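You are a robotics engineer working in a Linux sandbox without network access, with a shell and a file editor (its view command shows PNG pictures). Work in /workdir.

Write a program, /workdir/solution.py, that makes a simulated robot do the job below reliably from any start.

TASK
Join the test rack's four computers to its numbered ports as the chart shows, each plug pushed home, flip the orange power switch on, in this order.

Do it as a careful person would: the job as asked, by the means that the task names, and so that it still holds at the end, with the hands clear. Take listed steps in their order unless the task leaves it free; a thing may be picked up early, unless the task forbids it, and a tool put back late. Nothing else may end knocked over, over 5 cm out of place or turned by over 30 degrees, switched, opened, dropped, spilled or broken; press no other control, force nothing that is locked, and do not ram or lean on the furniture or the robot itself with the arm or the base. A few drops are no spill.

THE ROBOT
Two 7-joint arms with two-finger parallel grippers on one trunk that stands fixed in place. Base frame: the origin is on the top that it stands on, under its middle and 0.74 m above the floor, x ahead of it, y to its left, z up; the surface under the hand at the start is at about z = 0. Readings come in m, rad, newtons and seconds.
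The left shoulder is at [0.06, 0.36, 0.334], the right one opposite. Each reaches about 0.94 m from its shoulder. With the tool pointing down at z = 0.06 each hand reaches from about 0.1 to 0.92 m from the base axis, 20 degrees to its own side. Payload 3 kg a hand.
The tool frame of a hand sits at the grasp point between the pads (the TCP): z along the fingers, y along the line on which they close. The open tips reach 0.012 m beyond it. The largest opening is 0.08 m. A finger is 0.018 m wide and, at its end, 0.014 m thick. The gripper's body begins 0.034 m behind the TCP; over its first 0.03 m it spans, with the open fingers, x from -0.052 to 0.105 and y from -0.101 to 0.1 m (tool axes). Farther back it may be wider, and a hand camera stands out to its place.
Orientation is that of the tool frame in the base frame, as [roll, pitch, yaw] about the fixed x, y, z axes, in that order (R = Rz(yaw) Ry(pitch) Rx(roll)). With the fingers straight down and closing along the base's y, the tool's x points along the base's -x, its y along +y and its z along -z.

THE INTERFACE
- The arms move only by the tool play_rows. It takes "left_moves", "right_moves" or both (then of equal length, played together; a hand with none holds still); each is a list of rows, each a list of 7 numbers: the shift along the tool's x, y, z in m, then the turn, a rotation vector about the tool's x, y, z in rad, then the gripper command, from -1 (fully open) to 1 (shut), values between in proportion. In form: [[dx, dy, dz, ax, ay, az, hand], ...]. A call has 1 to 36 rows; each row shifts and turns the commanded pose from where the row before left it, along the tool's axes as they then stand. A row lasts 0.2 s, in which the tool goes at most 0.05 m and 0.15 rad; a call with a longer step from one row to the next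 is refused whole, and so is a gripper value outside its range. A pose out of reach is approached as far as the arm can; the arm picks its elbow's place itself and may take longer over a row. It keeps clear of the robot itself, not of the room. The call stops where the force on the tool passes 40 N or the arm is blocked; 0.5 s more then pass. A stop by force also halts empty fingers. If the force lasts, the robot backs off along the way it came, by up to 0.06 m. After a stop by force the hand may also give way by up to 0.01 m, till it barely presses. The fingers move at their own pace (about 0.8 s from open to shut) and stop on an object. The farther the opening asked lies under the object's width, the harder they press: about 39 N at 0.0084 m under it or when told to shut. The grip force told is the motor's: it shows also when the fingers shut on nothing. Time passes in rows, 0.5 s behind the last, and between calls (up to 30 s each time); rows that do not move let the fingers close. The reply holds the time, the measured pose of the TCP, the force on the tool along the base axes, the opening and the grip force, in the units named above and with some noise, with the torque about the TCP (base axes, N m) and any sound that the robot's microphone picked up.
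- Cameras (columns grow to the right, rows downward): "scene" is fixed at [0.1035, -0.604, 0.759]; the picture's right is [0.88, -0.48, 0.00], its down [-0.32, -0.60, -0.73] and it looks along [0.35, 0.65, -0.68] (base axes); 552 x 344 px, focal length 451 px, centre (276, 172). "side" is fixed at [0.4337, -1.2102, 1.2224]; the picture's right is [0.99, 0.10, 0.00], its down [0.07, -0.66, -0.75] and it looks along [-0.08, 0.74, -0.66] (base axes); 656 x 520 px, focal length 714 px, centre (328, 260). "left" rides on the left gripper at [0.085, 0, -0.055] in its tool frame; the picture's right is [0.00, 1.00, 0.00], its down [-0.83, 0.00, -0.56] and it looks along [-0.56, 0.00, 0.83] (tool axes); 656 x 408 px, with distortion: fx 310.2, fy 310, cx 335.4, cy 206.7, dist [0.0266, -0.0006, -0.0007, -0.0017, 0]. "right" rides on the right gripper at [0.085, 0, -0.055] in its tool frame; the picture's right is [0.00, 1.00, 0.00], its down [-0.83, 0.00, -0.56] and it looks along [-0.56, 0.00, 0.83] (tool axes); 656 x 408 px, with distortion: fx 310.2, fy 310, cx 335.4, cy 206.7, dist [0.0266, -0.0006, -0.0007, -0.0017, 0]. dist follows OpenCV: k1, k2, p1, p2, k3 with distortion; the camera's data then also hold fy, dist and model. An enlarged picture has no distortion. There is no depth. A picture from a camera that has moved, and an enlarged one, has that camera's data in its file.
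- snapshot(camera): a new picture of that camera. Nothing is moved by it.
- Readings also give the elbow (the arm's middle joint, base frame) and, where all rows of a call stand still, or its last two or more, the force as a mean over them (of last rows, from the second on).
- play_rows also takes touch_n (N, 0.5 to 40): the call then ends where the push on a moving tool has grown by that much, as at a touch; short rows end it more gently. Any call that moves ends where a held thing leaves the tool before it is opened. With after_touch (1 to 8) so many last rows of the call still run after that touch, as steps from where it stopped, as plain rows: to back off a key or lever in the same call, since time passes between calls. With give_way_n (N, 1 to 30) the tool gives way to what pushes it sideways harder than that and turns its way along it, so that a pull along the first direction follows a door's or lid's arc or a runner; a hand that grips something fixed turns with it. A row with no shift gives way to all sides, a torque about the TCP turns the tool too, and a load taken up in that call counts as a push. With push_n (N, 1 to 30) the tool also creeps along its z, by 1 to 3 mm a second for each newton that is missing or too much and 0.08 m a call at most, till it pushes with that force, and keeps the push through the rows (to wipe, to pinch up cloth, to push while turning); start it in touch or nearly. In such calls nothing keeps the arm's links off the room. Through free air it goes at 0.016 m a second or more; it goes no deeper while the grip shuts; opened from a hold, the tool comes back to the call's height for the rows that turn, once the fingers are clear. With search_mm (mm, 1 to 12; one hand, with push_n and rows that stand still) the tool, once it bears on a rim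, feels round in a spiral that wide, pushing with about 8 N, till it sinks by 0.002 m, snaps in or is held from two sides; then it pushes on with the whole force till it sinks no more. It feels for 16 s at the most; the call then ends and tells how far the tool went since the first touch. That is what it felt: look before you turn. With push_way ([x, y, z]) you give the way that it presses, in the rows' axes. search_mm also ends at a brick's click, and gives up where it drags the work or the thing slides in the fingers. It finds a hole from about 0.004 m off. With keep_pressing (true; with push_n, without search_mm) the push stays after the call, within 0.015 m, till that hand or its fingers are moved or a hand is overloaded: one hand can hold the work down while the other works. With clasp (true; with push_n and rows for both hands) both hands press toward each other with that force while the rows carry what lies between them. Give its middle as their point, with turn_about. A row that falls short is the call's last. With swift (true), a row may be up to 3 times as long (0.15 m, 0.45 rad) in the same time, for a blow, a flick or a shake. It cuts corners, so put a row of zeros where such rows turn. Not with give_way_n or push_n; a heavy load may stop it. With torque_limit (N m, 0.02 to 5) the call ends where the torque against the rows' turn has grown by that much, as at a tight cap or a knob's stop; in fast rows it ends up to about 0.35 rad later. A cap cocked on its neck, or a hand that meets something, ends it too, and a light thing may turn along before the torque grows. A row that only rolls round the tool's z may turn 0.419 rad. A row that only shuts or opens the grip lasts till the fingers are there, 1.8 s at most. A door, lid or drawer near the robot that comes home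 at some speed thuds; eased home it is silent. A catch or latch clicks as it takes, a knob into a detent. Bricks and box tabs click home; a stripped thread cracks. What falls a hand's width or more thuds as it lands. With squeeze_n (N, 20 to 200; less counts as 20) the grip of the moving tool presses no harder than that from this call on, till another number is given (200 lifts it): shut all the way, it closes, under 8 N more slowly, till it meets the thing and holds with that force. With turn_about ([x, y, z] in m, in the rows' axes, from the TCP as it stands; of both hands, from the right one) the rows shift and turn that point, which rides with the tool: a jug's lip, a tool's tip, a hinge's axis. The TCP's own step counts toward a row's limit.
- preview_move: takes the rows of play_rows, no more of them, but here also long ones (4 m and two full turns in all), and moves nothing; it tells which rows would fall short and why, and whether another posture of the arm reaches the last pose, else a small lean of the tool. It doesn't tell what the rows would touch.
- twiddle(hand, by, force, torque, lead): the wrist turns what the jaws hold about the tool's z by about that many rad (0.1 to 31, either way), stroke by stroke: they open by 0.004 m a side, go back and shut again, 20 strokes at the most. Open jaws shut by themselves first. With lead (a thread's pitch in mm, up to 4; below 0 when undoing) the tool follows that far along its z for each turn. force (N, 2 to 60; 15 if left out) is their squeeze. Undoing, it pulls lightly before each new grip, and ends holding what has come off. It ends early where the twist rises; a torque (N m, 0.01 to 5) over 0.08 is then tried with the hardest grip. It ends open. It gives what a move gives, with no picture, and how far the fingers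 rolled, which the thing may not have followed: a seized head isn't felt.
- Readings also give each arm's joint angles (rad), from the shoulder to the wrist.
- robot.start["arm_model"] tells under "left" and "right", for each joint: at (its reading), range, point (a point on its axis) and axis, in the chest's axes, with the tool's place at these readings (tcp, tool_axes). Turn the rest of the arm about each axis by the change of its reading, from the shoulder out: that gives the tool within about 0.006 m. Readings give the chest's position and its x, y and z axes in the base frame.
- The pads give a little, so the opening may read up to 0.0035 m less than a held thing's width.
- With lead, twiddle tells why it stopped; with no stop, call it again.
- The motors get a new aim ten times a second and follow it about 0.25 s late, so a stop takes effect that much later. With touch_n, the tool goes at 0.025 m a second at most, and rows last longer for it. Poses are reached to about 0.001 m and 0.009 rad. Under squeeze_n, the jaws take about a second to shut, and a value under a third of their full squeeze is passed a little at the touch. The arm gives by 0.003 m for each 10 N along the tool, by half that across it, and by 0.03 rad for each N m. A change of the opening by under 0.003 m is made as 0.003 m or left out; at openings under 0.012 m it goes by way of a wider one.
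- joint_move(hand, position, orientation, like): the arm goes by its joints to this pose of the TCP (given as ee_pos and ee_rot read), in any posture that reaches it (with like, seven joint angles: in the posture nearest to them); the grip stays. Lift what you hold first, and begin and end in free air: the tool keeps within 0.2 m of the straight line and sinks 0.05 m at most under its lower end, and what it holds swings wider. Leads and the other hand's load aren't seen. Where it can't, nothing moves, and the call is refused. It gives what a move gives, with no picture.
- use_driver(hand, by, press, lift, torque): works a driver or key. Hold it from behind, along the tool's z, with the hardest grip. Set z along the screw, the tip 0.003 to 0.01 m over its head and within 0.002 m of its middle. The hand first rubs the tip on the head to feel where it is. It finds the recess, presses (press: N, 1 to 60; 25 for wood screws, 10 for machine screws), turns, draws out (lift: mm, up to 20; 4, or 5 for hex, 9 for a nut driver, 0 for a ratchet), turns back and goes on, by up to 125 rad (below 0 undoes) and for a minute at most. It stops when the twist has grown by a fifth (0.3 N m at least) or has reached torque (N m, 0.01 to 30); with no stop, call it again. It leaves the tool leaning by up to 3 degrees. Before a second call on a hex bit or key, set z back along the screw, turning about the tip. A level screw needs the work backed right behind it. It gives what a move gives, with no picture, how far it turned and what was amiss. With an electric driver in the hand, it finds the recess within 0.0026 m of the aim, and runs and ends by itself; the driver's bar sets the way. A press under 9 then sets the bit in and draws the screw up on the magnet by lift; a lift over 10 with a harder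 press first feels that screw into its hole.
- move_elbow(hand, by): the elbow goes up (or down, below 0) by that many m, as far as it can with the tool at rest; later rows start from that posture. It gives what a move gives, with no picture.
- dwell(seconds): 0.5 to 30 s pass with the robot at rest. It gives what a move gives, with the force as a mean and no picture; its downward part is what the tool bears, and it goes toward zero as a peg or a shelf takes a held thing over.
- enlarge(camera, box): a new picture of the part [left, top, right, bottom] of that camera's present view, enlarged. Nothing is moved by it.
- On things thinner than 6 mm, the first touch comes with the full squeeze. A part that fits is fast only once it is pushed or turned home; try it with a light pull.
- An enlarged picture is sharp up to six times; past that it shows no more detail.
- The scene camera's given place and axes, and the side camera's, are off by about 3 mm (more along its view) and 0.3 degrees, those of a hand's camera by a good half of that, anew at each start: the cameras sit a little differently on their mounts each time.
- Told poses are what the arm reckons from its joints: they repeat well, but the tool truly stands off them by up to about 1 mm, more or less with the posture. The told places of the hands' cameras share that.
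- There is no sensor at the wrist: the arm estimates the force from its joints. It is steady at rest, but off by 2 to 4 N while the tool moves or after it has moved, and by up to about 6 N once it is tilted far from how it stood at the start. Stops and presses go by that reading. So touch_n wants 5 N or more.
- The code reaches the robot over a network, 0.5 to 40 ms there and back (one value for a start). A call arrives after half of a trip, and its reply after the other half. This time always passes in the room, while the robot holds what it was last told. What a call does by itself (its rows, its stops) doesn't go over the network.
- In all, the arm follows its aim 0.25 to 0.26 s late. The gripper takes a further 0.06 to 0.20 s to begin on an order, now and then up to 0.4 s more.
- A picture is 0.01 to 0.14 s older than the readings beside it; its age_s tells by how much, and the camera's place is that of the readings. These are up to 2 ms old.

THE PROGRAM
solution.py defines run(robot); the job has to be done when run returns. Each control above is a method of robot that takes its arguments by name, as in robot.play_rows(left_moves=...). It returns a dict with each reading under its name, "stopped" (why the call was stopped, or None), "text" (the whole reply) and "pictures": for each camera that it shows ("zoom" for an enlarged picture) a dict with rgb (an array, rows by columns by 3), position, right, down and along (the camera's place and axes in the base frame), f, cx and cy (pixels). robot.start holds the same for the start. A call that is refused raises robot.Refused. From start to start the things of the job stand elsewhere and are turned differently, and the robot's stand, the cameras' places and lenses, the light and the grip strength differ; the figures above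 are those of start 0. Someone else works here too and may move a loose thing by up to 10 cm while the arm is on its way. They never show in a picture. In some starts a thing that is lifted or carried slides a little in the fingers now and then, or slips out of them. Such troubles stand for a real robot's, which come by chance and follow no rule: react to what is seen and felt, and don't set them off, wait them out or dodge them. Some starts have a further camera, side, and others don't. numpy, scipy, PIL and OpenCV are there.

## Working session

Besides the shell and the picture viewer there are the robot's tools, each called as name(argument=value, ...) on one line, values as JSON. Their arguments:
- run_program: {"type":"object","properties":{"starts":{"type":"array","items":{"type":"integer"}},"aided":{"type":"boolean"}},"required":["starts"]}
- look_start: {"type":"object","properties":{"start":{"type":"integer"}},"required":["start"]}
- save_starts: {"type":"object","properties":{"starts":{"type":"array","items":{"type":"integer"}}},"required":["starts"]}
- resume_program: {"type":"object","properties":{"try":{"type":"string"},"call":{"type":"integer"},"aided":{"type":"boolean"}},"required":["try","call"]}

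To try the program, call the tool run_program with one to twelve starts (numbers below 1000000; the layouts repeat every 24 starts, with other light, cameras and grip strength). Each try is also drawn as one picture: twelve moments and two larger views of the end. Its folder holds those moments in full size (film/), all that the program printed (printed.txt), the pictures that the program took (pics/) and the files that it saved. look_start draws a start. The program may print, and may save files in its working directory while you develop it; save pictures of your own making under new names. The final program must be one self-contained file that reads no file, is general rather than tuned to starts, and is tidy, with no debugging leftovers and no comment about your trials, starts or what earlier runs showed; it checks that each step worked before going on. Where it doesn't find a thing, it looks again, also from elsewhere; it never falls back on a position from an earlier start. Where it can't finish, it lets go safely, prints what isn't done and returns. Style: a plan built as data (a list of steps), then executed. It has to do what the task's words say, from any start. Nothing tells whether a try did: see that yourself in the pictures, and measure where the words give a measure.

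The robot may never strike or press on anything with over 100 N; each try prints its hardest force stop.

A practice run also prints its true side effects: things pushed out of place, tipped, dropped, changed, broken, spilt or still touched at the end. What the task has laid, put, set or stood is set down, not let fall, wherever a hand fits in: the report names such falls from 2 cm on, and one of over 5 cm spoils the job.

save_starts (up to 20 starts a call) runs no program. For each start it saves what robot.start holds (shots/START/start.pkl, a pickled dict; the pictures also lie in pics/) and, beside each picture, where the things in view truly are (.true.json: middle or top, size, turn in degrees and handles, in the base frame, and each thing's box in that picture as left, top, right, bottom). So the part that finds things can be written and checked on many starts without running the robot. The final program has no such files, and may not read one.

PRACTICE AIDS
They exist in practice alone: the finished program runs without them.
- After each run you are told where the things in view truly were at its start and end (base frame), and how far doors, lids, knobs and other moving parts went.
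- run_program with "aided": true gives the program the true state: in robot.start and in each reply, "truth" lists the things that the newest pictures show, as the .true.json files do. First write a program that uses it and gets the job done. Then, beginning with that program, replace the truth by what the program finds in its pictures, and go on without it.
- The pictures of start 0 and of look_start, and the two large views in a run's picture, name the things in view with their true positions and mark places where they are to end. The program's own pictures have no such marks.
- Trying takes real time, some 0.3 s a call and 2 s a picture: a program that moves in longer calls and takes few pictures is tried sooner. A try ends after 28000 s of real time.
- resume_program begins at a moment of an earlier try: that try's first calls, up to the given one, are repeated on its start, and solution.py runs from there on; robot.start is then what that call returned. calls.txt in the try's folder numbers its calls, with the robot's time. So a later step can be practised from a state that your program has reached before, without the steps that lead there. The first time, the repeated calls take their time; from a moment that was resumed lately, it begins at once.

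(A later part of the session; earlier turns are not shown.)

run_program(starts=[2,8,18,9], aided=true)

```text
start 2: the program ran to its end; ended at 117 s after 107 calls; force stops 0; side effects: none; picture: runs/013_start2/film.png
truly, at the start (base frame, m): red patch lead middle [0.279, 0.269, 0.003]; red plug middle [0.199, 0.169, 0.006], turned 151.0 degrees; red plug middle [0.237, 0.148, 0.006], turned 151.0 degrees; yellow patch lead middle [0.367, 0.256, 0.003]; yellow plug middle [0.307, 0.147, 0.006], turned 154.0 degrees; yellow plug middle [0.346, 0.128, 0.006], turned 154.0 degrees; green patch lead middle [0.214, -0.166, 0.003]; green plug middle [0.19, -0.04, 0.006], turned 1.0 degrees; green plug middle [0.234, -0.04, 0.006], turned 1.0 degrees; blue patch lead middle [0.361, -0.064, 0.003]; blue plug middle [0.337, 0.062, 0.006], turned 1.0 degrees; blue plug middle [0.381, 0.063, 0.006], turned 1.0 degrees; orange power switch middle [0.436, -0.021, 0.089], slid to 0.0 (shut 0.0, open 0.016); patch chart middle [0.619, 0.062, 0.187], turned -90.0 degrees
truly, at the end (base frame, m): red patch lead middle [0.279, 0.269, 0.003]; red plug middle [0.199, 0.169, 0.006], turned 151.0 degrees; red plug middle [0.237, 0.148, 0.006], turned 151.0 degrees; yellow patch lead middle [0.367, 0.256, 0.003]; yellow plug middle [0.307, 0.147, 0.006], turned 154.0 degrees; yellow plug middle [0.346, 0.128, 0.006], turned 154.0 degrees; green patch lead middle [0.294, -0.035, 0.026]; green plug middle [0.404, 0.081, 0.049], turned -90.0 degrees; green plug middle [0.404, -0.151, 0.048], turned -90.0 degrees; blue patch lead middle [0.361, -0.064, 0.003]; blue plug middle [0.337, 0.062, 0.006], turned 1.0 degrees; blue plug middle [0.381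, 0.063, 0.006], turned 1.0 degrees; orange power switch middle [0.452, -0.021, 0.089], slid to 0.016 (shut 0.0, open 0.016); patch chart middle [0.619, 0.062, 0.187], turned -90.0 degrees; air station hood middle [0.325, -0.32, 0.032], turned -90.0 degrees; air station base middle [0.325, -0.32, 0.024], turned -90.0 degrees
truly, parts that move: orange power switch slides from 0 (shut) to 16 (open) mm: 0 at the start, 0 to 16 on the way, 16 at the end
_ 352.7 81.2 59.5 F -0 -0 1 w13.2  
  64 r play_ 352.6 81.0 59.6 F -0 -0 1 w13.2  
[([0.404, -0.151, 0.048], -90.0, 89), ([0.356, 0.082, 0.048], -89.0, 90)]
  65 r play_ 383.4 83.9 59.4 F -3 -0 -0 w13.2  
  67 r play_ 388.6 84.3 58.9 F -0 0 0 w13.2  TOUCH
  75 r play_ 401.8 81.2 60.0 F -2 1 0 w13.2  stopped in row 3 (right hand): it sank and bears again, or is held from two sides; the commanded pose is now t the right tool went since the first touch: [0.0134, -0.0029, 0.001] heard: snap
  76 r play_ 401.8 81.2 60.0 F -0 1 -0 w13.2  
  76 r play_ 401.8 81.2 60.0 F -0 1 -0 w13.2  
  78 r play_ 401.7 81.2 60.0 F 4 2 -1 w13.2  
  78 r play_ 401.7 81.2 60.0 F 4 2 -1 w13.2  
  79 r play_ 401.7 81.2 60.0 F 0 1 -0 w13.2  
  80 r play_ 401.7 81.2 59.9 F 0 1 -0 w19.1  
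  81 r play_ 401.6 80.8 89.2 F -0 1 -1 w19.1  
[([0.404, 0.081, 0.049], -90.0, 89), ([0.404, -0.151, 0.048], -90.0, 89)]
  82 r joint 381.4 80.8 149.8 F 0 -0 -1 w19.1 [1.1, 0.3, -0.1, 2.2, -0.0, 0.7, 1.0] 
  84 r joint 380.8 -144.4 255.4 F 1 0 -0 w19.1 [0.1, -0.4, 0.5, 2.7, 0.2, 0.9, 0.4] 
  86 r joint 379.9 -370.1 360.5 F 1 1 -1 w19.1 [-0.9, -1.0, 0.7, 2.6, 0.6, 1.4, -0.6] 
  88 l joint 347.0 217.4 315.3 F 1 -1 0 w79.9 [-0.1, -0.6, 0.5, 2.6, 0.3, 1.3, 0.1] 
  90 l joint 314.7 65.2 270.1 F 2 2 0 w79.9 [0.7, -0.2, 0.1, 2.4, 0.3, 1.2, 0.6] 
TROUBLE the arm finds no way to that pose
  92 l play_ 314.5 65.1 269.8 F 2 2 -0 w20.5  
  93 l play_ 314.1 65.4 299.8 F 1 -2 -2 w20.5  
  94 l joint 315.4 65.7 270.0 F 1 1 2 w20.5 [0.7, -0.2, 0.1, 2.4, 0.3, 1.2, 0.6] 
  95 l play_ 315.2 65.7 270.0 F 1 1 1 w79.9  
TROUBLE the arm finds no way to that pose
  96 l play_ 315.2 65.6 269.9 F 1 1 1 w20.1  
  97 l play_ 315.1 65.7 299.7 F -0 -0 -2 w20.1  
  99 l joint 346.9 218.3 329.5 F 0 -2 0 w20.1 [-0.2, -0.7, 0.5, 2.6, 0.4, 1.4, 0.1] 
  101 l joint 379.9 369.8 359.9 F 1 -3 -1 w20.1 [-0.9, -1.0, 0.7, 2.6, 0.6, 1.4, -0.6] 
  103 r joint 346.8 -152.1 314.6 F -0 0 0 w19.1 [-0.3, -0.7, 0.8, 2.5, 0.5, 1.4, 0.2] 
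  105 r joint 315.4 65.7 269.9 F 0 -1 2 w19.1 [0.2, 0.1, 0.8, 2.1, 0.3, 1.2, 0.8] 
  106 r play_ 315.4 65.7 269.9 F 0 -2 2 w79.9  
  108 r joint 405.0 -21.4 149.6 F 2 2 -1 w79.9 [0.7, 0.1, 0.0, 2.5, -0.0, 0.6, 0.8] 
  110 r play_ 405.1 -21.4 149.6 F 2 2 -1 w0.0  
  111 r play_ 411.8 -20.8 99.8 F -0 -0 -1 w0.0  
  114 r play_ 436.2 -21.3 99.9 F -1 0 1 w0.0  TOUCH heard: click
  114 r play_ 436.1 -21.2 99.8 F -1 -0 1 w0.0  
  116 r play_ 425.6 -20.6 148.9 F 2 1 -1 w0.0  
  117 r play_ 425.5 -20.8 149.2 F 1 1 -1 w79.9

start 8: the program ran to its end; ended at 122 s after 106 calls; force stops 0; side effects: none; picture: runs/013_start8/film.png
truly, at the start (base frame, m): red patch lead middle [0.255, 0.36, 0.003]; red plug middle [0.241, 0.233, 0.006], turned -177.0 degrees; red plug middle [0.285, 0.235, 0.006], turned -177.0 degrees; yellow patch lead middle [0.367, 0.363, 0.003]; yellow plug middle [0.329, 0.24, 0.006], turned 173.0 degrees; yellow plug middle [0.373, 0.235, 0.006], turned 173.0 degrees; green patch lead middle [0.24, -0.043, 0.003]; green plug middle [0.176, 0.068, 0.006], turned 20.0 degrees; green plug middle [0.217, 0.083, 0.006], turned 20.0 degrees; blue patch lead middle [0.381, 0.039, 0.003]; blue plug middle [0.335, 0.153, 0.006], turned 23.0 degrees; blue plug middle [0.375, 0.17, 0.006], turned 23.0 degrees; orange power switch middle [0.436, 0.029, 0.089], slid to 0.0 (shut 0.0, open 0.016); patch chart middle [0.651, 0.055, 0.187], turned -89.0 degrees
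truly, at the end (base frame, m): red patch lead middle [0.255, 0.36, 0.003]; red plug middle [0.241, 0.233, 0.006], turned -177.0 degrees; red plug middle [0.285, 0.235, 0.006], turned -177.0 degrees; yellow patch lead middle [0.367, 0.363, 0.003]; yellow plug middle [0.329, 0.24, 0.006], turned 173.0 degrees; yellow plug middle [0.373, 0.235, 0.006], turned 173.0 degrees; green patch lead middle [0.294, 0.015, 0.025]; green plug middle [0.404, 0.131, 0.048], turned -90.0 degrees; green plug middle [0.404, -0.101, 0.048], turned -90.0 degrees; blue patch lead middle [0.381, 0.039, 0.003]; blue plug middle [0.335, 0.153, 0.006], turned 23.0 degrees; blue plug middle [0.375, 0.17, 0.006], turned 23.0 degrees; orange power switch middle [0.452, 0.029, 0.089], slid to 0.016 (shut 0.0, open 0.016); patch chart middle [0.651, 0.055, 0.187], turned -89.0 degrees; air station hood middle [0.325, -0.27, 0.032], turned -90.0 degrees; air station base middle [0.325, -0.27, 0.024], turned -90.0 degrees
truly, parts that move: orange power switch slides from 0 (shut) to 16 (open) mm: 0 at the start, 0 to 16 on the way, 16 at the end
], -90.0, 90), ([0.358, 0.131, 0.048], -90.0, 90)]
  69 r play_ 383.3 133.8 59.3 F 0 1 0 w13.3  
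  71 r play_ 386.2 133.9 59.0 F 0 1 0 w13.3  TOUCH
  78 r play_ 399.7 131.7 59.4 F -1 -1 -0 w13.3  stopped in row 3 (right hand): it sank and bears again, or is held from two sides; the commanded pose is now t the right tool went since the first touch: [0.0133, -0.0024, 0.0004] heard: snap
  79 r play_ 399.7 131.7 59.4 F -1 -0 0 w13.3  
  80 r play_ 399.7 131.7 59.4 F -1 -0 0 w13.3  
  81 r play_ 399.6 131.7 59.4 F 4 -0 -1 w13.3  
  82 r play_ 399.6 131.7 59.4 F 4 -0 -1 w13.3  
  82 r play_ 399.6 131.7 59.4 F 0 -1 0 w13.3  
  84 r play_ 399.6 131.7 59.4 F -0 -0 0 w19.1  
  84 r play_ 399.5 131.5 89.5 F 2 -0 -0 w19.1  
[([0.404, 0.131, 0.048], -90.0, 89), ([0.404, -0.101, 0.048], -90.0, 90)]
  86 r joint 378.9 131.4 149.5 F 1 0 -0 w19.1 [1.1, 0.4, -0.1, 2.1, 0.0, 0.7, 1.0] 
  87 r joint 378.9 6.6 202.8 F 0 0 -1 w19.1 [0.7, 0.0, 0.2, 2.4, -0.0, 0.7, 0.9] 
  89 r joint 379.2 -118.8 255.2 F 1 -0 0 w19.1 [0.1, -0.4, 0.5, 2.7, 0.2, 0.8, 0.5] 
  91 r joint 380.3 -369.8 360.2 F -1 -0 0 w19.1 [-0.9, -1.0, 0.7, 2.6, 0.6, 1.4, -0.6] 
  93 l joint 347.1 242.7 314.9 F 0 0 0 w80.0 [-0.2, -0.7, 0.5, 2.7, 0.3, 1.4, 0.0] 
  95 l joint 314.8 114.8 269.3 F -1 -1 1 w80.0 [0.5, -0.3, 0.2, 2.5, 0.3, 1.3, 0.5] 
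TROUBLE the arm finds no way to that pose
  96 l play_ 314.9 115.2 269.3 F -1 -1 0 w20.3  
  97 l play_ 314.6 115.2 299.9 F -2 -2 -1 w20.3  
  98 l joint 314.9 115.2 269.9 F -1 -2 1 w20.3 [0.5, -0.3, 0.2, 2.5, 0.3, 1.3, 0.5] 
  100 l play_ 314.8 115.2 270.0 F -1 -2 1 w80.0  
TROUBLE the arm finds no way to that pose
  101 l play_ 314.8 115.2 269.9 F -1 -1 1 w19.9  
  102 l play_ 314.8 115.1 299.9 F -1 -2 -0 w19.9  
  104 l joint 347.1 243.5 329.5 F -0 -1 0 w19.9 [-0.2, -0.7, 0.5, 2.6, 0.4, 1.4, 0.0] 
  106 l joint 380.2 369.5 360.0 F 0 -1 -0 w19.9 [-0.9, -1.0, 0.7, 2.6, 0.6, 1.4, -0.6] 
  108 r joint 347.0 -126.7 315.2 F 2 -2 0 w19.1 [-0.1, -0.5, 0.6, 2.5, 0.4, 1.3, 0.3] 
  110 r joint 314.3 115.8 269.9 F 2 -0 2 w19.1 [0.6, 0.2, 0.4, 2.0, 0.3, 1.2, 0.9] 
  111 r play_ 315.2 116.0 270.1 F 2 0 1 w79.6  
  113 r joint 404.3 29.2 150.4 F 0 1 1 w79.6 [0.8, 0.2, 0.0, 2.3, -0.0, 0.6, 0.9] 
  114 r play_ 404.7 29.1 150.2 F -0 0 0 w0.0  
  116 r play_ 412.2 28.6 99.8 F 2 1 2 w0.0  
  118 r play_ 436.1 28.8 99.8 F -2 -0 0 w0.0  TOUCH heard: click
  119 r play_ 436.1 28.9 99.8 F -1 0 -0 w0.0  
  120 r play_ 425.8 28.8 150.1 F -0 1 1 w0.0  
  122 r play_ 426.0 28.8 149.9 F -0 1 1 w80.0

start 18: the program ran to its end; ended at 123 s after 107 calls; force stops 0; side effects: none; picture: runs/013_start18/film.png
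truly, at the start (base frame, m): red patch lead middle [0.219, 0.422, 0.004]; red plug middle [0.233, 0.295, 0.006], turned -163.0 degrees; red plug middle [0.276, 0.307, 0.006], turned -164.0 degrees; yellow patch lead middle [0.22, 0.311, 0.003]; yellow plug middle [0.24, 0.184, 0.006], turned -161.0 degrees; yellow plug middle [0.282, 0.199, 0.006], turned -161.0 degrees; green patch lead middle [0.266, -0.039, 0.003]; green plug middle [0.18, 0.056, 0.006], turned 32.0 degrees; green plug middle [0.217, 0.08, 0.006], turned 32.0 degrees; blue patch lead middle [0.371, -0.068, 0.003]; blue plug middle [0.29, 0.031, 0.006], turned 29.0 degrees; blue plug middle [0.328, 0.053, 0.006], turned 29.0 degrees; orange power switch middle [0.436, 0.079, 0.089], slid to 0.0 (shut 0.0, open 0.016); patch chart middle [0.645, 0.145, 0.187], turned -92.0 degrees
truly, at the end (base frame, m): red patch lead middle [0.219, 0.422, 0.004]; red plug middle [0.233, 0.295, 0.006], turned -163.0 degrees; red plug middle [0.276, 0.307, 0.006], turned -164.0 degrees; yellow patch lead middle [0.22, 0.311, 0.003]; yellow plug middle [0.24, 0.184, 0.006], turned -161.0 degrees; yellow plug middle [0.282, 0.199, 0.006], turned -161.0 degrees; green patch lead middle [0.294, 0.065, 0.025]; green plug middle [0.404, 0.181, 0.048], turned -90.0 degrees; green plug middle [0.404, -0.051, 0.048], turned -90.0 degrees; blue patch lead middle [0.371, -0.068, 0.003]; blue plug middle [0.29, 0.031, 0.006], turned 29.0 degrees; blue plug middle [0.328, 0.053, 0.006], turned 29.0 degrees; orange power switch middle [0.452, 0.079, 0.089], slid to 0.016 (shut 0.0, open 0.016); patch chart middle [0.645, 0.145, 0.187], turned -92.0 degrees; air station hood middle [0.325, -0.22, 0.032], turned -90.0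 degrees; air station base middle [0.325, -0.22, 0.024], turned -90.0 degrees
truly, parts that move: orange power switch slides from 0 (shut) to 16 (open) mm: 0 at the start, 0 to 16 on the way, 16 at the end
.9  
[([0.404, -0.051, 0.048], -90.0, 89), ([0.355, 0.183, 0.048], -89.0, 90)]
  68 r play_ 382.8 184.1 59.4 F 0 0 -0 w12.9  
  70 r play_ 388.7 184.1 59.0 F -0 -0 0 w12.9  TOUCH
  80 r play_ 402.5 180.7 60.2 F -2 0 0 w12.9  stopped in row 3 (right hand): it sank and bears again, or is held from two sides; the commanded pose is now t the right tool went since the first touch: [0.0136, -0.004, 0.001] heard: snap
  81 r play_ 402.5 180.7 60.2 F -2 0 0 w12.9  
  81 r play_ 402.5 180.7 60.2 F -2 0 0 w12.9  
  82 r play_ 402.4 180.6 60.1 F 5 2 -1 w12.9  
  84 r play_ 402.4 180.6 60.1 F 5 2 -1 w12.9  
  84 r play_ 402.4 180.6 60.2 F 0 0 0 w12.9  
  85 r play_ 402.5 180.6 60.2 F 1 0 0 w18.8  
  86 r play_ 402.2 180.2 89.7 F 1 1 -1 w18.8  
[([0.404, 0.181, 0.048], -90.0, 89), ([0.404, -0.051, 0.048], -90.0, 89)]
  87 r joint 382.3 179.9 149.2 F 2 1 -1 w18.8 [1.1, 0.5, -0.1, 1.9, 0.0, 0.8, 1.0] 
  89 r joint 381.0 41.9 201.1 F 2 0 -1 w18.8 [0.7, 0.1, 0.2, 2.3, -0.1, 0.7, 0.9] 
  90 r joint 380.8 -95.5 254.2 F 1 1 -1 w18.8 [0.2, -0.3, 0.5, 2.6, 0.2, 0.8, 0.5] 
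  92 r joint 380.4 -232.1 307.3 F 0 -0 1 w18.8 [-0.3, -0.8, 0.6, 2.7, 0.5, 1.1, -0.0] 
  93 r joint 380.0 -370.0 360.1 F 1 1 -1 w18.8 [-0.9, -1.0, 0.7, 2.6, 0.6, 1.4, -0.6] 
  96 l joint 315.1 165.1 269.4 F 1 2 -1 w80.0 [0.3, -0.4, 0.3, 2.6, 0.3, 1.3, 0.4] 
TROUBLE the arm finds no way to that pose
  97 l play_ 315.2 165.2 269.5 F 1 2 -1 w19.6  
  98 l play_ 314.9 165.5 299.6 F 1 2 -1 w19.6  
  99 l joint 315.2 165.2 269.9 F 0 0 0 w19.6 [0.3, -0.4, 0.3, 2.6, 0.3, 1.3, 0.4] 
  101 l play_ 315.2 165.1 269.9 F 1 0 0 w80.0  
TROUBLE the arm finds no way to that pose
  102 l play_ 315.2 165.1 269.8 F 1 0 0 w20.3  
  103 l play_ 314.8 165.4 299.5 F 2 -0 -1 w20.3  
  106 l joint 379.8 370.0 360.1 F 0 -1 -1 w20.3 [-0.9, -1.0, 0.7, 2.6, 0.6, 1.4, -0.6] 
  108 r joint 346.9 -101.9 314.7 F 1 1 0 w18.8 [0.0, -0.5, 0.6, 2.5, 0.4, 1.3, 0.4] 
  109 r joint 331.3 31.8 292.4 F 1 0 1 w18.8 [0.4, -0.1, 0.5, 2.2, 0.3, 1.2, 0.7] 
  111 r joint 315.1 165.6 269.2 F 1 0 1 w18.8 [0.8, 0.3, 0.3, 1.8, 0.3, 1.3, 0.9] 
  112 r play_ 314.8 165.9 269.9 F 2 1 0 w80.0  
  114 r joint 405.0 79.0 150.0 F 2 1 0 w80.0 [0.9, 0.3, 0.0, 2.2, -0.0, 0.7, 0.9] 
  115 r play_ 405.0 79.2 150.0 F 2 1 -0 w0.0  
  116 r play_ 411.9 78.8 99.7 F 2 -1 1 w0.0  
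  119 r play_ 436.0 79.2 99.5 F -2 1 0 w0.0  TOUCH heard: click
  120 r play_ 436.0 79.2 99.5 F -1 1 0 w0.0  
  121 r play_ 425.7 79.1 149.4 F 2 1 0 w0.0  
  122 r play_ 425.9 79.1 149.3 F 2 1 0 w79.8

start 9: the program ran to its end; ended at 196 s after 167 calls; force stops 0; side effects: none; picture: runs/013_start9/film.png
truly, at the start (base frame, m): red patch lead middle [0.264, 0.171, 0.003]; red plug middle [0.203, 0.059, 0.006], turned 161.0 degrees; red plug middle [0.245, 0.045, 0.006], turned 161.0 degrees; yellow patch lead middle [0.367, 0.19, 0.003]; yellow plug middle [0.311, 0.078, 0.006], turned 159.0 degrees; yellow plug middle [0.352, 0.062, 0.006], turned 159.0 degrees; green patch lead middle [0.255, -0.188, 0.003]; green plug middle [0.205, -0.07, 0.006], turned 13.0 degrees; green plug middle [0.248, -0.06, 0.006], turned 13.0 degrees; blue patch lead middle [0.322, -0.235, 0.013]; blue plug middle [0.323, -0.151, 0.006], turned 28.0 degrees; blue plug middle [0.362, -0.13, 0.006], turned 28.0 degrees; orange power switch middle [0.436, -0.071, 0.089], slid to 0.0 (shut 0.0, open 0.016); patch chart middle [0.619, 0.119, 0.187], turned -90.0 degrees; scrap tray middle [0.44, -0.462, 0.011], turned -90.0 degrees; air station hood middle [0.325, -0.37, 0.032], turned -90.0 degrees
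truly, at the end (base frame, m): red patch lead middle [0.3, 0.1, 0.027]; red plug middle [0.404, -0.033, 0.049], turned -91.0 degrees; red plug middle [0.404, 0.231, 0.049], turned -91.0 degrees; yellow patch lead middle [0.367, 0.19, 0.003]; yellow plug middle [0.311, 0.078, 0.006], turned 159.0 degrees; yellow plug middle [0.352, 0.062, 0.006], turned 159.0 degrees; green patch lead middle [0.294, -0.085, 0.025]; green plug middle [0.404, 0.031, 0.048], turned -90.0 degrees; green plug middle [0.404, -0.201, 0.048], turned -90.0 degrees; blue patch lead middle [0.322, -0.235, 0.013]; blue plug middle [0.323, -0.151, 0.006], turned 28.0 degrees; blue plug middle [0.362, -0.13, 0.006], turned 28.0 degrees; orange power switch middle [0.452, -0.071, 0.089], slid to 0.016 (shut 0.0, open 0.016); patch chart middle [0.619, 0.119, 0.187], turned -90.0 degrees; air station hood middle [0.325, -0.37, 0.032], turned -90.0 degrees; air station base middle [0.325, -0.37, 0.024], turned -90.0 degrees
truly, parts that move: orange power switch slides from 0 (shut) to 16 (open) mm: 0 at the start, 0 to 16 on the way, 16 at the end
 -0.2, -0.2, 2.7, 0.0, 0.8, 0.2] 
  144 l joint 207.4 78.4 115.9 F 1 -1 1 w79.9 [1.3, -0.2, -0.3, 3.0, -0.6, 0.3, 0.1] 
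  145 l play_ 207.5 78.9 115.6 F 0 -1 0 w26.4  
  147 l play_ 208.4 78.6 30.6 F 1 -1 1 w26.4  
  148 l play_ 208.2 78.1 15.7 F -0 0 2 w26.4  
  149 l play_ 208.2 78.1 15.7 F -1 -0 2 w13.2  
  150 l play_ 207.6 79.2 45.2 F -0 -1 -2 w13.2  
  152 l joint 206.9 78.8 57.8 F 0 -0 -1 w13.2 [1.3, 0.1, -0.3, 3.0, -0.6, -0.0, 0.1] 
  154 l joint 207.4 78.8 69.9 F 0 -1 0 w13.2 [1.2, 0.1, -0.1, 3.0, 0.3, 0.1, -0.6] 
  156 l joint 280.5 23.1 69.5 F 0 -0 -1 w13.2 [1.2, 0.2, -0.2, 2.7, 0.1, 0.2, 0.2] 
  157 l joint 352.6 -32.3 69.5 F -2 2 0 w13.2 [1.1, 0.3, -0.1, 2.4, 0.0, 0.3, 0.9] 
  158 l play_ 353.0 -32.9 57.7 F -1 -0 1 w13.2  
  159 l play_ 352.9 -32.7 57.8 F -1 -0 1 w13.2  
[([0.404, 0.231, 0.049], -91.0, 88), ([0.356, -0.033, 0.049], -90.0, 90)]
  160 l play_ 383.1 -32.6 60.0 F -1 1 -1 w13.2  
  161 l play_ 387.8 -32.4 59.8 F -1 1 -1 w13.2  TOUCH
  167 l play_ 401.5 -32.7 57.9 F -2 0 -1 w13.2  stopped in row 3 (left hand): it sank and bears again, or is held from two sides; the commanded pose is now th the left tool went since the first touch: [0.0134, -0.0001, -0.0016] heard: snap
  168 l play_ 401.5 -32.7 57.9 F -2 0 -1 w13.2  
  169 l play_ 401.5 -32.7 57.9 F -2 0 -1 w13.2  
  170 l play_ 401.4 -32.7 57.9 F 4 -2 -3 w13.2  
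  171 l play_ 401.4 -32.7 57.9 F 5 -2 -3 w13.2  
  172 l play_ 401.4 -32.7 57.9 F -1 -0 -1 w13.2  
  173 l play_ 401.4 -32.7 57.9 F -1 -0 -1 w19.1  
  174 l play_ 401.0 -32.1 87.4 F 1 -1 -3 w19.1  
[([0.404, -0.033, 0.049], -91.0, 88), ([0.404, 0.231, 0.049], -91.0, 88)]
  174 l joint 380.9 -31.6 147.7 F 1 -2 -0 w19.1 [1.0, 0.2, -0.1, 2.4, 0.0, 0.6, 0.9] 
  177 l joint 379.9 169.3 254.2 F 1 -2 -1 w19.1 [0.1, -0.5, 0.5, 2.7, 0.3, 0.9, 0.3] 
  179 l joint 380.0 370.0 359.8 F 1 -2 -0 w19.1 [-0.9, -1.0, 0.7, 2.6, 0.6, 1.4, -0.6] 
  182 r joint 347.5 -177.0 315.1 F 0 -1 0 w19.1 [0.3, -0.5, 0.2, 2.6, 0.2, 1.3, 0.4] 
  184 r joint 315.1 16.2 269.5 F 1 -2 1 w19.1 [1.4, -0.1, -0.5, 2.3, 0.3, 1.2, 0.7] 
  186 r play_ 315.2 16.1 269.5 F 1 -2 1 w79.9  
  188 r joint 405.4 -70.0 150.3 F -0 -0 0 w79.9 [0.7, 0.0, -0.0, 2.6, 0.0, 0.5, 0.7] 
  189 r play_ 404.7 -70.8 150.0 F -0 -0 0 w0.0  
  190 r play_ 412.0 -70.6 99.5 F -0 -0 0 w0.0  
  193 r play_ 436.1 -70.5 99.9 F -3 0 1 w0.0  TOUCH heard: click
  194 r play_ 436.1 -70.7 99.7 F -2 0 0 w0.0  
  195 r play_ 425.8 -70.9 149.5 F 1 1 0 w0.0  
  196 r play_ 425.9 -71.0 149.2 F 0 1 0 w79.9
```

```bash
cd /workdir; cat runs/013_start2/printed.txt | cut -c1-200
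```

```text
(array([-0.00114451, -0.00012178,  0.00168185,  0.00227765]), 0.9332859516143799)
  2 l play_ 419.3 327.9 440.2 F 0 -1 -1 w79.9  
(array([ 0.00311591, -0.00054959, -0.00166835,  0.00645126]), 0.7837859392166138)
  3 r play_ 419.9 -151.2 371.0 F -0 1 -0 w79.9  
  6 l joint 379.9 369.6 360.3 F -2 -2 0 w79.9 [-0.9, -1.0, 0.7, 2.6, 0.6, 1.4, -0.6] 
  7 r joint 360.0 50.1 450.0 F 1 0 -2 w79.9 [0.2, -0.4, 0.7, 2.1, -0.0, 1.1, 0.9] 
  8 r joint 325.3 50.1 309.9 F 1 1 0 w79.9 [0.2, -0.3, 0.9, 2.4, 0.0, 0.8, 1.0] 
  9 r joint 306.9 50.5 240.1 F 2 1 -0 w79.9 [0.1, -0.2, 1.0, 2.5, -0.1, 0.6, 1.2] 
  11 r joint 289.9 50.5 170.0 F 1 2 0 w79.9 [-0.1, 0.1, 1.2, 2.5, -0.6, 0.5, 1.6] 
  12 r joint 289.9 65.2 169.7 F 0 2 -1 w79.9 [0.2, 0.1, 0.9, 2.5, -0.6, 0.6, 1.6] 
  14 r joint 302.3 65.7 219.8 F 0 -1 -3 w79.9 [0.1, 0.0, 0.9, 2.4, 0.1, 0.8, 1.0] 
  15 r joint 315.1 65.4 270.3 F 1 1 -1 w79.9 [0.2, 0.1, 0.7, 2.1, 0.3, 1.2, 0.8] 
  17 r joint 274.9 10.5 193.1 F 1 0 1 w79.9 [0.8, -0.1, 0.2, 2.5, 0.2, 0.9, 0.1] 
  18 r joint 234.2 -44.2 115.7 F 0 1 0 w79.9 [1.4, -0.1, -0.3, 2.9, 0.0, 0.3, -0.5] 
  19 r play_ 234.0 -44.2 115.5 F -1 -0 -1 w26.4  
  21 r play_ 234.3 -43.9 30.8 F 2 -1 -1 w26.4  
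  22 r play_ 233.8 -43.6 16.0 F -1 0 0 w26.4  
  23 r play_ 233.8 -43.6 15.9 F -1 0 0 w13.2  
  24 r play_ 233.8 -44.3 45.5 F 0 -1 -3 w13.2  
  25 r joint 234.2 -44.6 69.3 F 2 1 -1 w13.2 [1.3, 0.1, -0.2, 2.8, 0.3, 0.1, -0.8] 
  28 r joint 352.9 -149.5 69.9 F 2 0 -2 w13.2 [0.9, 0.1, -0.2, 2.9, -0.0, 0.1, 0.6] 
  28 r play_ 353.1 -149.7 57.3 F 0 0 0 w13.2  
  29 r play_ 353.0 -149.6 57.5 F 0 0 0 w13.2  
[([0.357, -0.149, 0.048], -90.0, 90)]
  30 r play_ 382.9 -149.8 57.1 F -1 1 -2 w13.2  
  32 r play_ 389.1 -150.3 57.3 F -0 -0 -1 w13.2  TOUCH
  35 r play_ 401.1 -151.0 58.5 F -2 -1 0 w13.2  stopped in row 3 (right hand): it sank and bears again, or is held from two sides; the commanded pose is now t the right tool went since the first touch
  36 r play_ 401.1 -151.0 58.5 F -2 -1 0 w13.2  
  37 r play_ 401.1 -151.0 58.5 F -2 -0 0 w13.2  
  38 r play_ 401.0 -151.0 58.5 F 3 -0 -1 w13.2  
  39 r play_ 401.0 -151.0 58.5 F 3 -0 -1 w13.2  
  40 r play_ 401.0 -151.0 58.5 F -1 -1 0 w13.2  
  41 r play_ 401.1 -151.0 58.5 F -0 -1 0 w19.1  
  42 r play_ 401.1 -150.7 88.4 F 1 0 -0 w19.1  
[([0.404, -0.151, 0.049], -90.0, 88), ([0.19, -0.04, 0.006], 0.0, 90)]
  43 r joint 380.9 -151.1 148.2 F 1 1 -1 w19.1 [0.6, -0.1, 0.0, 2.8, -0.0, 0.5, 0.6] 
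  44 r joint 347.7 -42.3 209.2 F 1 -1 -1 w19.1 [0.4, -0.1, 0.4, 2.5, 0.2, 0.9, 0.6] 
  46 r joint 314.8 66.0 271.1 F 0 -0 1 w19.1 [0.2, 0.1, 0.7, 2.1, 0.3, 1.2, 0.8] 
  47 r play_ 314.8 65.7 270.2 F -0 1 0 w79.9  
  48 r joint 252.8 10.3 193.9 F 1 0 -0 w79.9 [0.6, -0.1, 0.5, 2.5, 0.2, 0.8, 0.1] 
  50 r joint 190.0 -44.1 117.6 F -1 2 1 w79.9 [1.0, -0.1, 0.2, 3.0, -0.3, 0.2, -0.1] 
  51 r play_ 190.0 -44.1 117.4 F -0 1 0 w26.1  
  53 r play_ 189.7 -43.6 32.3 F -1 1 0 w26.1  
  54 r play_ 190.7 -44.0 17.2 F 1 0 0 w26.1  
  55 r play_ 190.7 -44.0 17.4 F 0 1 1 w13.5  
  56 r play_ 189.8 -43.6 47.7 F 1 1 -2 w13.5  
  58 r joint 189.2 -43.8 59.3 F 2 0 -2 w13.5 [0.9, 0.2, 0.1, 2.9, -0.7, 0.1, 0.2] 
  59 r joint 189.6 -43.7 69.6 F 1 1 -1 w13.2 [0.9, 0.1, 0.2, 2.9, -0.0, 0.1, -0.4] 
  61 r joint 270.7 18.7 69.3 F -1 0 -2 w13.2 [1.0, 0.2, 0.0, 2.6, -0.1, 0.2, 0.3] 
  62 r joint 353.7 81.6 69.7 F -0 0 -1 w13.2 [1.1, 0.4, -0.1, 2.3, 0.0, 0.4, 1.0] 
  63 r play_ 352.7 81.2 59.5 F -0 -0 1 w13.2  
  64 r play_ 352.6 81.0 59.6 F -0 -0 1 w13.2  
[([0.404, -0.151, 0.048], -90.0, 89), ([0.356, 0.082, 0.048], -89.0, 90)]
  65 r play_ 383.4 83.9 59.4 F -3 -0 -0 w13.2  
  67 r play_ 388.6 84.3 58.9 F -0 0 0 w13.2  TOUCH
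  75 r play_ 401.8 81.2 60.0 F -2 1 0 w13.2  stopped in row 3 (right hand): it sank and bears again, or is held from two sides; the commanded pose is now t the right tool went since the first touch: [
  76 r play_ 401.8 81.2 60.0 F -0 1 -0 w13.2  
  76 r play_ 401.8 81.2 60.0 F -0 1 -0 w13.2  
  78 r play_ 401.7 81.2 60.0 F 4 2 -1 w13.2  
  78 r play_ 401.7 81.2 60.0 F 4 2 -1 w13.2  
  79 r play_ 401.7 81.2 60.0 F 0 1 -0 w13.2  
  80 r play_ 401.7 81.2 59.9 F 0 1 -0 w19.1  
  81 r play_ 401.6 80.8 89.2 F -0 1 -1 w19.1  
[([0.404, 0.081, 0.049], -90.0, 89), ([0.404, -0.151, 0.048], -90.0, 89)]
  82 r joint 381.4 80.8 149.8 F 0 -0 -1 w19.1 [1.1, 0.3, -0.1, 2.2, -0.0, 0.7, 1.0] 
  84 r joint 380.8 -144.4 255.4 F 1 0 -0 w19.1 [0.1, -0.4, 0.5, 2.7, 0.2, 0.9, 0.4] 
  86 r joint 379.9 -370.1 360.5 F 1 1 -1 w19.1 [-0.9, -1.0, 0.7, 2.6, 0.6, 1.4, -0.6] 
  88 l joint 347.0 217.4 315.3 F 1 -1 0 w79.9 [-0.1, -0.6, 0.5, 2.6, 0.3, 1.3, 0.1] 
  90 l joint 314.7 65.2 270.1 F 2 2 0 w79.9 [0.7, -0.2, 0.1, 2.4, 0.3, 1.2, 0.6] 
TROUBLE the arm finds no way to that pose
  92 l play_ 314.5 65.1 269.8 F 2 2 -0 w20.5  
  93 l play_ 314.1 65.4 299.8 F 1 -2 -2 w20.5  
  94 l joint 315.4 65.7 270.0 F 1 1 2 w20.5 [0.7, -0.2, 0.1, 2.4, 0.3, 1.2, 0.6] 
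  95 l play_ 315.2 65.7 270.0 F 1 1 1 w79.9  
TROUBLE the arm finds no way to that pose
  96 l play_ 315.2 65.6 269.9 F 1 1 1 w20.1  
  97 l play_ 315.1 65.7 299.7 F -0 -0 -2 w20.1  
  99 l joint 346.9 218.3 329.5 F 0 -2 0 w20.1 [-0.2, -0.7, 0.5, 2.6, 0.4, 1.4, 0.1] 
  101 l joint 379.9 369.8 359.9 F 1 -3 -1 w20.1 [-0.9, -1.0, 0.7, 2.6, 0.6, 1.4, -0.6] 
  103 r joint 346.8 -152.1 314.6 F -0 0 0 w19.1 [-0.3, -0.7, 0.8, 2.5, 0.5, 1.4, 0.2] 
  105 r joint 315.4 65.7 269.9 F 0 -1 2 w19.1 [0.2, 0.1, 0.8, 2.1, 0.3, 1.2, 0.8] 
  106 r play_ 315.4 65.7 269.9 F 0 -2 2 w79.9  
  108 r joint 405.0 -21.4 149.6 F 2 2 -1 w79.9 [0.7, 0.1, 0.0, 2.5, -0.0, 0.6, 0.8] 
  110 r play_ 405.1 -21.4 149.6 F 2 2 -1 w0.0  
  111 r play_ 411.8 -20.8 99.8 F -0 -0 -1 w0.0  
  114 r play_ 436.2 -21.3 99.9 F -1 0 1 w0.0  TOUCH heard: click
  114 r play_ 436.1 -21.2 99.8 F -1 -0 1 w0.0  
  116 r play_ 425.6 -20.6 148.9 F 2 1 -1 w0.0  
  117 r play_ 425.5 -20.8 149.2 F 1 1 -1 w79.9  
```

```bash
cd /workdir; ls; ls src dev runs | head -120; cat src/a_head.py
```

```text
dev
pics
runs
shots
solution.py
src
start0
tmp
dev:
cam.py
e1.py
e10.py
e11.py
e2.py
e3.py
e4.py
e5.py
e6.py
e7.py
e8.py
e9.py
f1.py
k1.py
kin.py
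lib0.py
lib1.py
m1.py
m2.py
m3.py
m4.py
m5.py
mont.py
rec.py
t_cal.py
top.py

runs:
003_start0
004_start0
005_start0
006_start0
007_start0
008_start0
009_start22
010_start0
010_start1
011_start14
012_start14
013_start18
013_start2
013_start8
013_start9

src:
a_head.py
b_arm.py
c_view.py
"""Patch a test rack's computers to its ports as the chart shows, then switch it on."""
from dataclasses import dataclass

import cv2
import numpy as np
from scipy.optimize import least_squares, linear_sum_assignment, minimize
from scipy.spatial.transform import Rotation

UP = np.array([0.0, 0.0, 1.0])

# The rack: jacks along its face (left is positive), their height and their frame.
JACK_SIDEWAYS = np.array([215, 146, 80, 48, 16, -16, -48, -80, -146, -215]) * 1e-3
COMPUTER_JACKS = (0, 1, 8, 9)
PORT_JACKS = (2, 3, 4, 5, 6, 7)
JACK_HEIGHT = 0.048
FRAME_OUTER = (0.0095, 0.0075)
FRAME_INNER = (0.0063, 0.0043)
RACK_TOP = 0.084
RACK_HALF_LENGTH = 0.25

# A plug, measured from its middle: nose ahead, boot, taper and cable behind.
NOSE_TIP = 0.0235
BOOT_FRONT = 0.0105
BOOT_REAR = -0.0105
TAPER_END = -0.0175
PLUG_TAIL = -0.0235
PLUG_WIDTH = 0.014
PLUG_HEIGHT = 0.012

# The hand, in tool axes.
FINGER_HALF_WIDTH = 0.009
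FINGER_THICKNESS = 0.0145
FINGER_TIP = 0.012
HAND_PROBES = np.array([[0, 0.02, 0.012], [0, -0.02, 0.012], [0, 0.101, -0.034],
                        [0, -0.101, -0.034], [0.1, 0, -0.05], [-0.052, 0, -0.047]])


class Trouble(Exception):
    """A step did not go as planned; the caller may try another way."""


def turn(vector):
    return cv2.Rodrigues(np.asarray(vector, float))[0]


def turn_between(first, second):
    """Rotation vector, in base axes, that takes one orientation to another."""
    return Rotation.from_matrix(second @ first.T).as_rotvec()


def tool_axes(heading, tilt=0.0, roll=0.0):
    """Fingers down, camera behind; tilt leans the fingers ahead, roll lifts the left side."""
    return turn([0, 0, heading]) @ turn([roll, 0, 0]) @ turn([0, -tilt, 0]) @ np.diag([-1.0, 1, -1])


def level(angle):
    return np.array([np.cos(angle), np.sin(angle), 0.0])


def wrapped(angle):
    return (angle + np.pi) % (2 * np.pi) - np.pi


def peak_offset(before, peak, after):
    """Place of a sampled maximum between its neighbours."""
    bend = before - 2 * peak + after
    return 0.5 * (before - after) / bend if bend < 0 else 0.0
```

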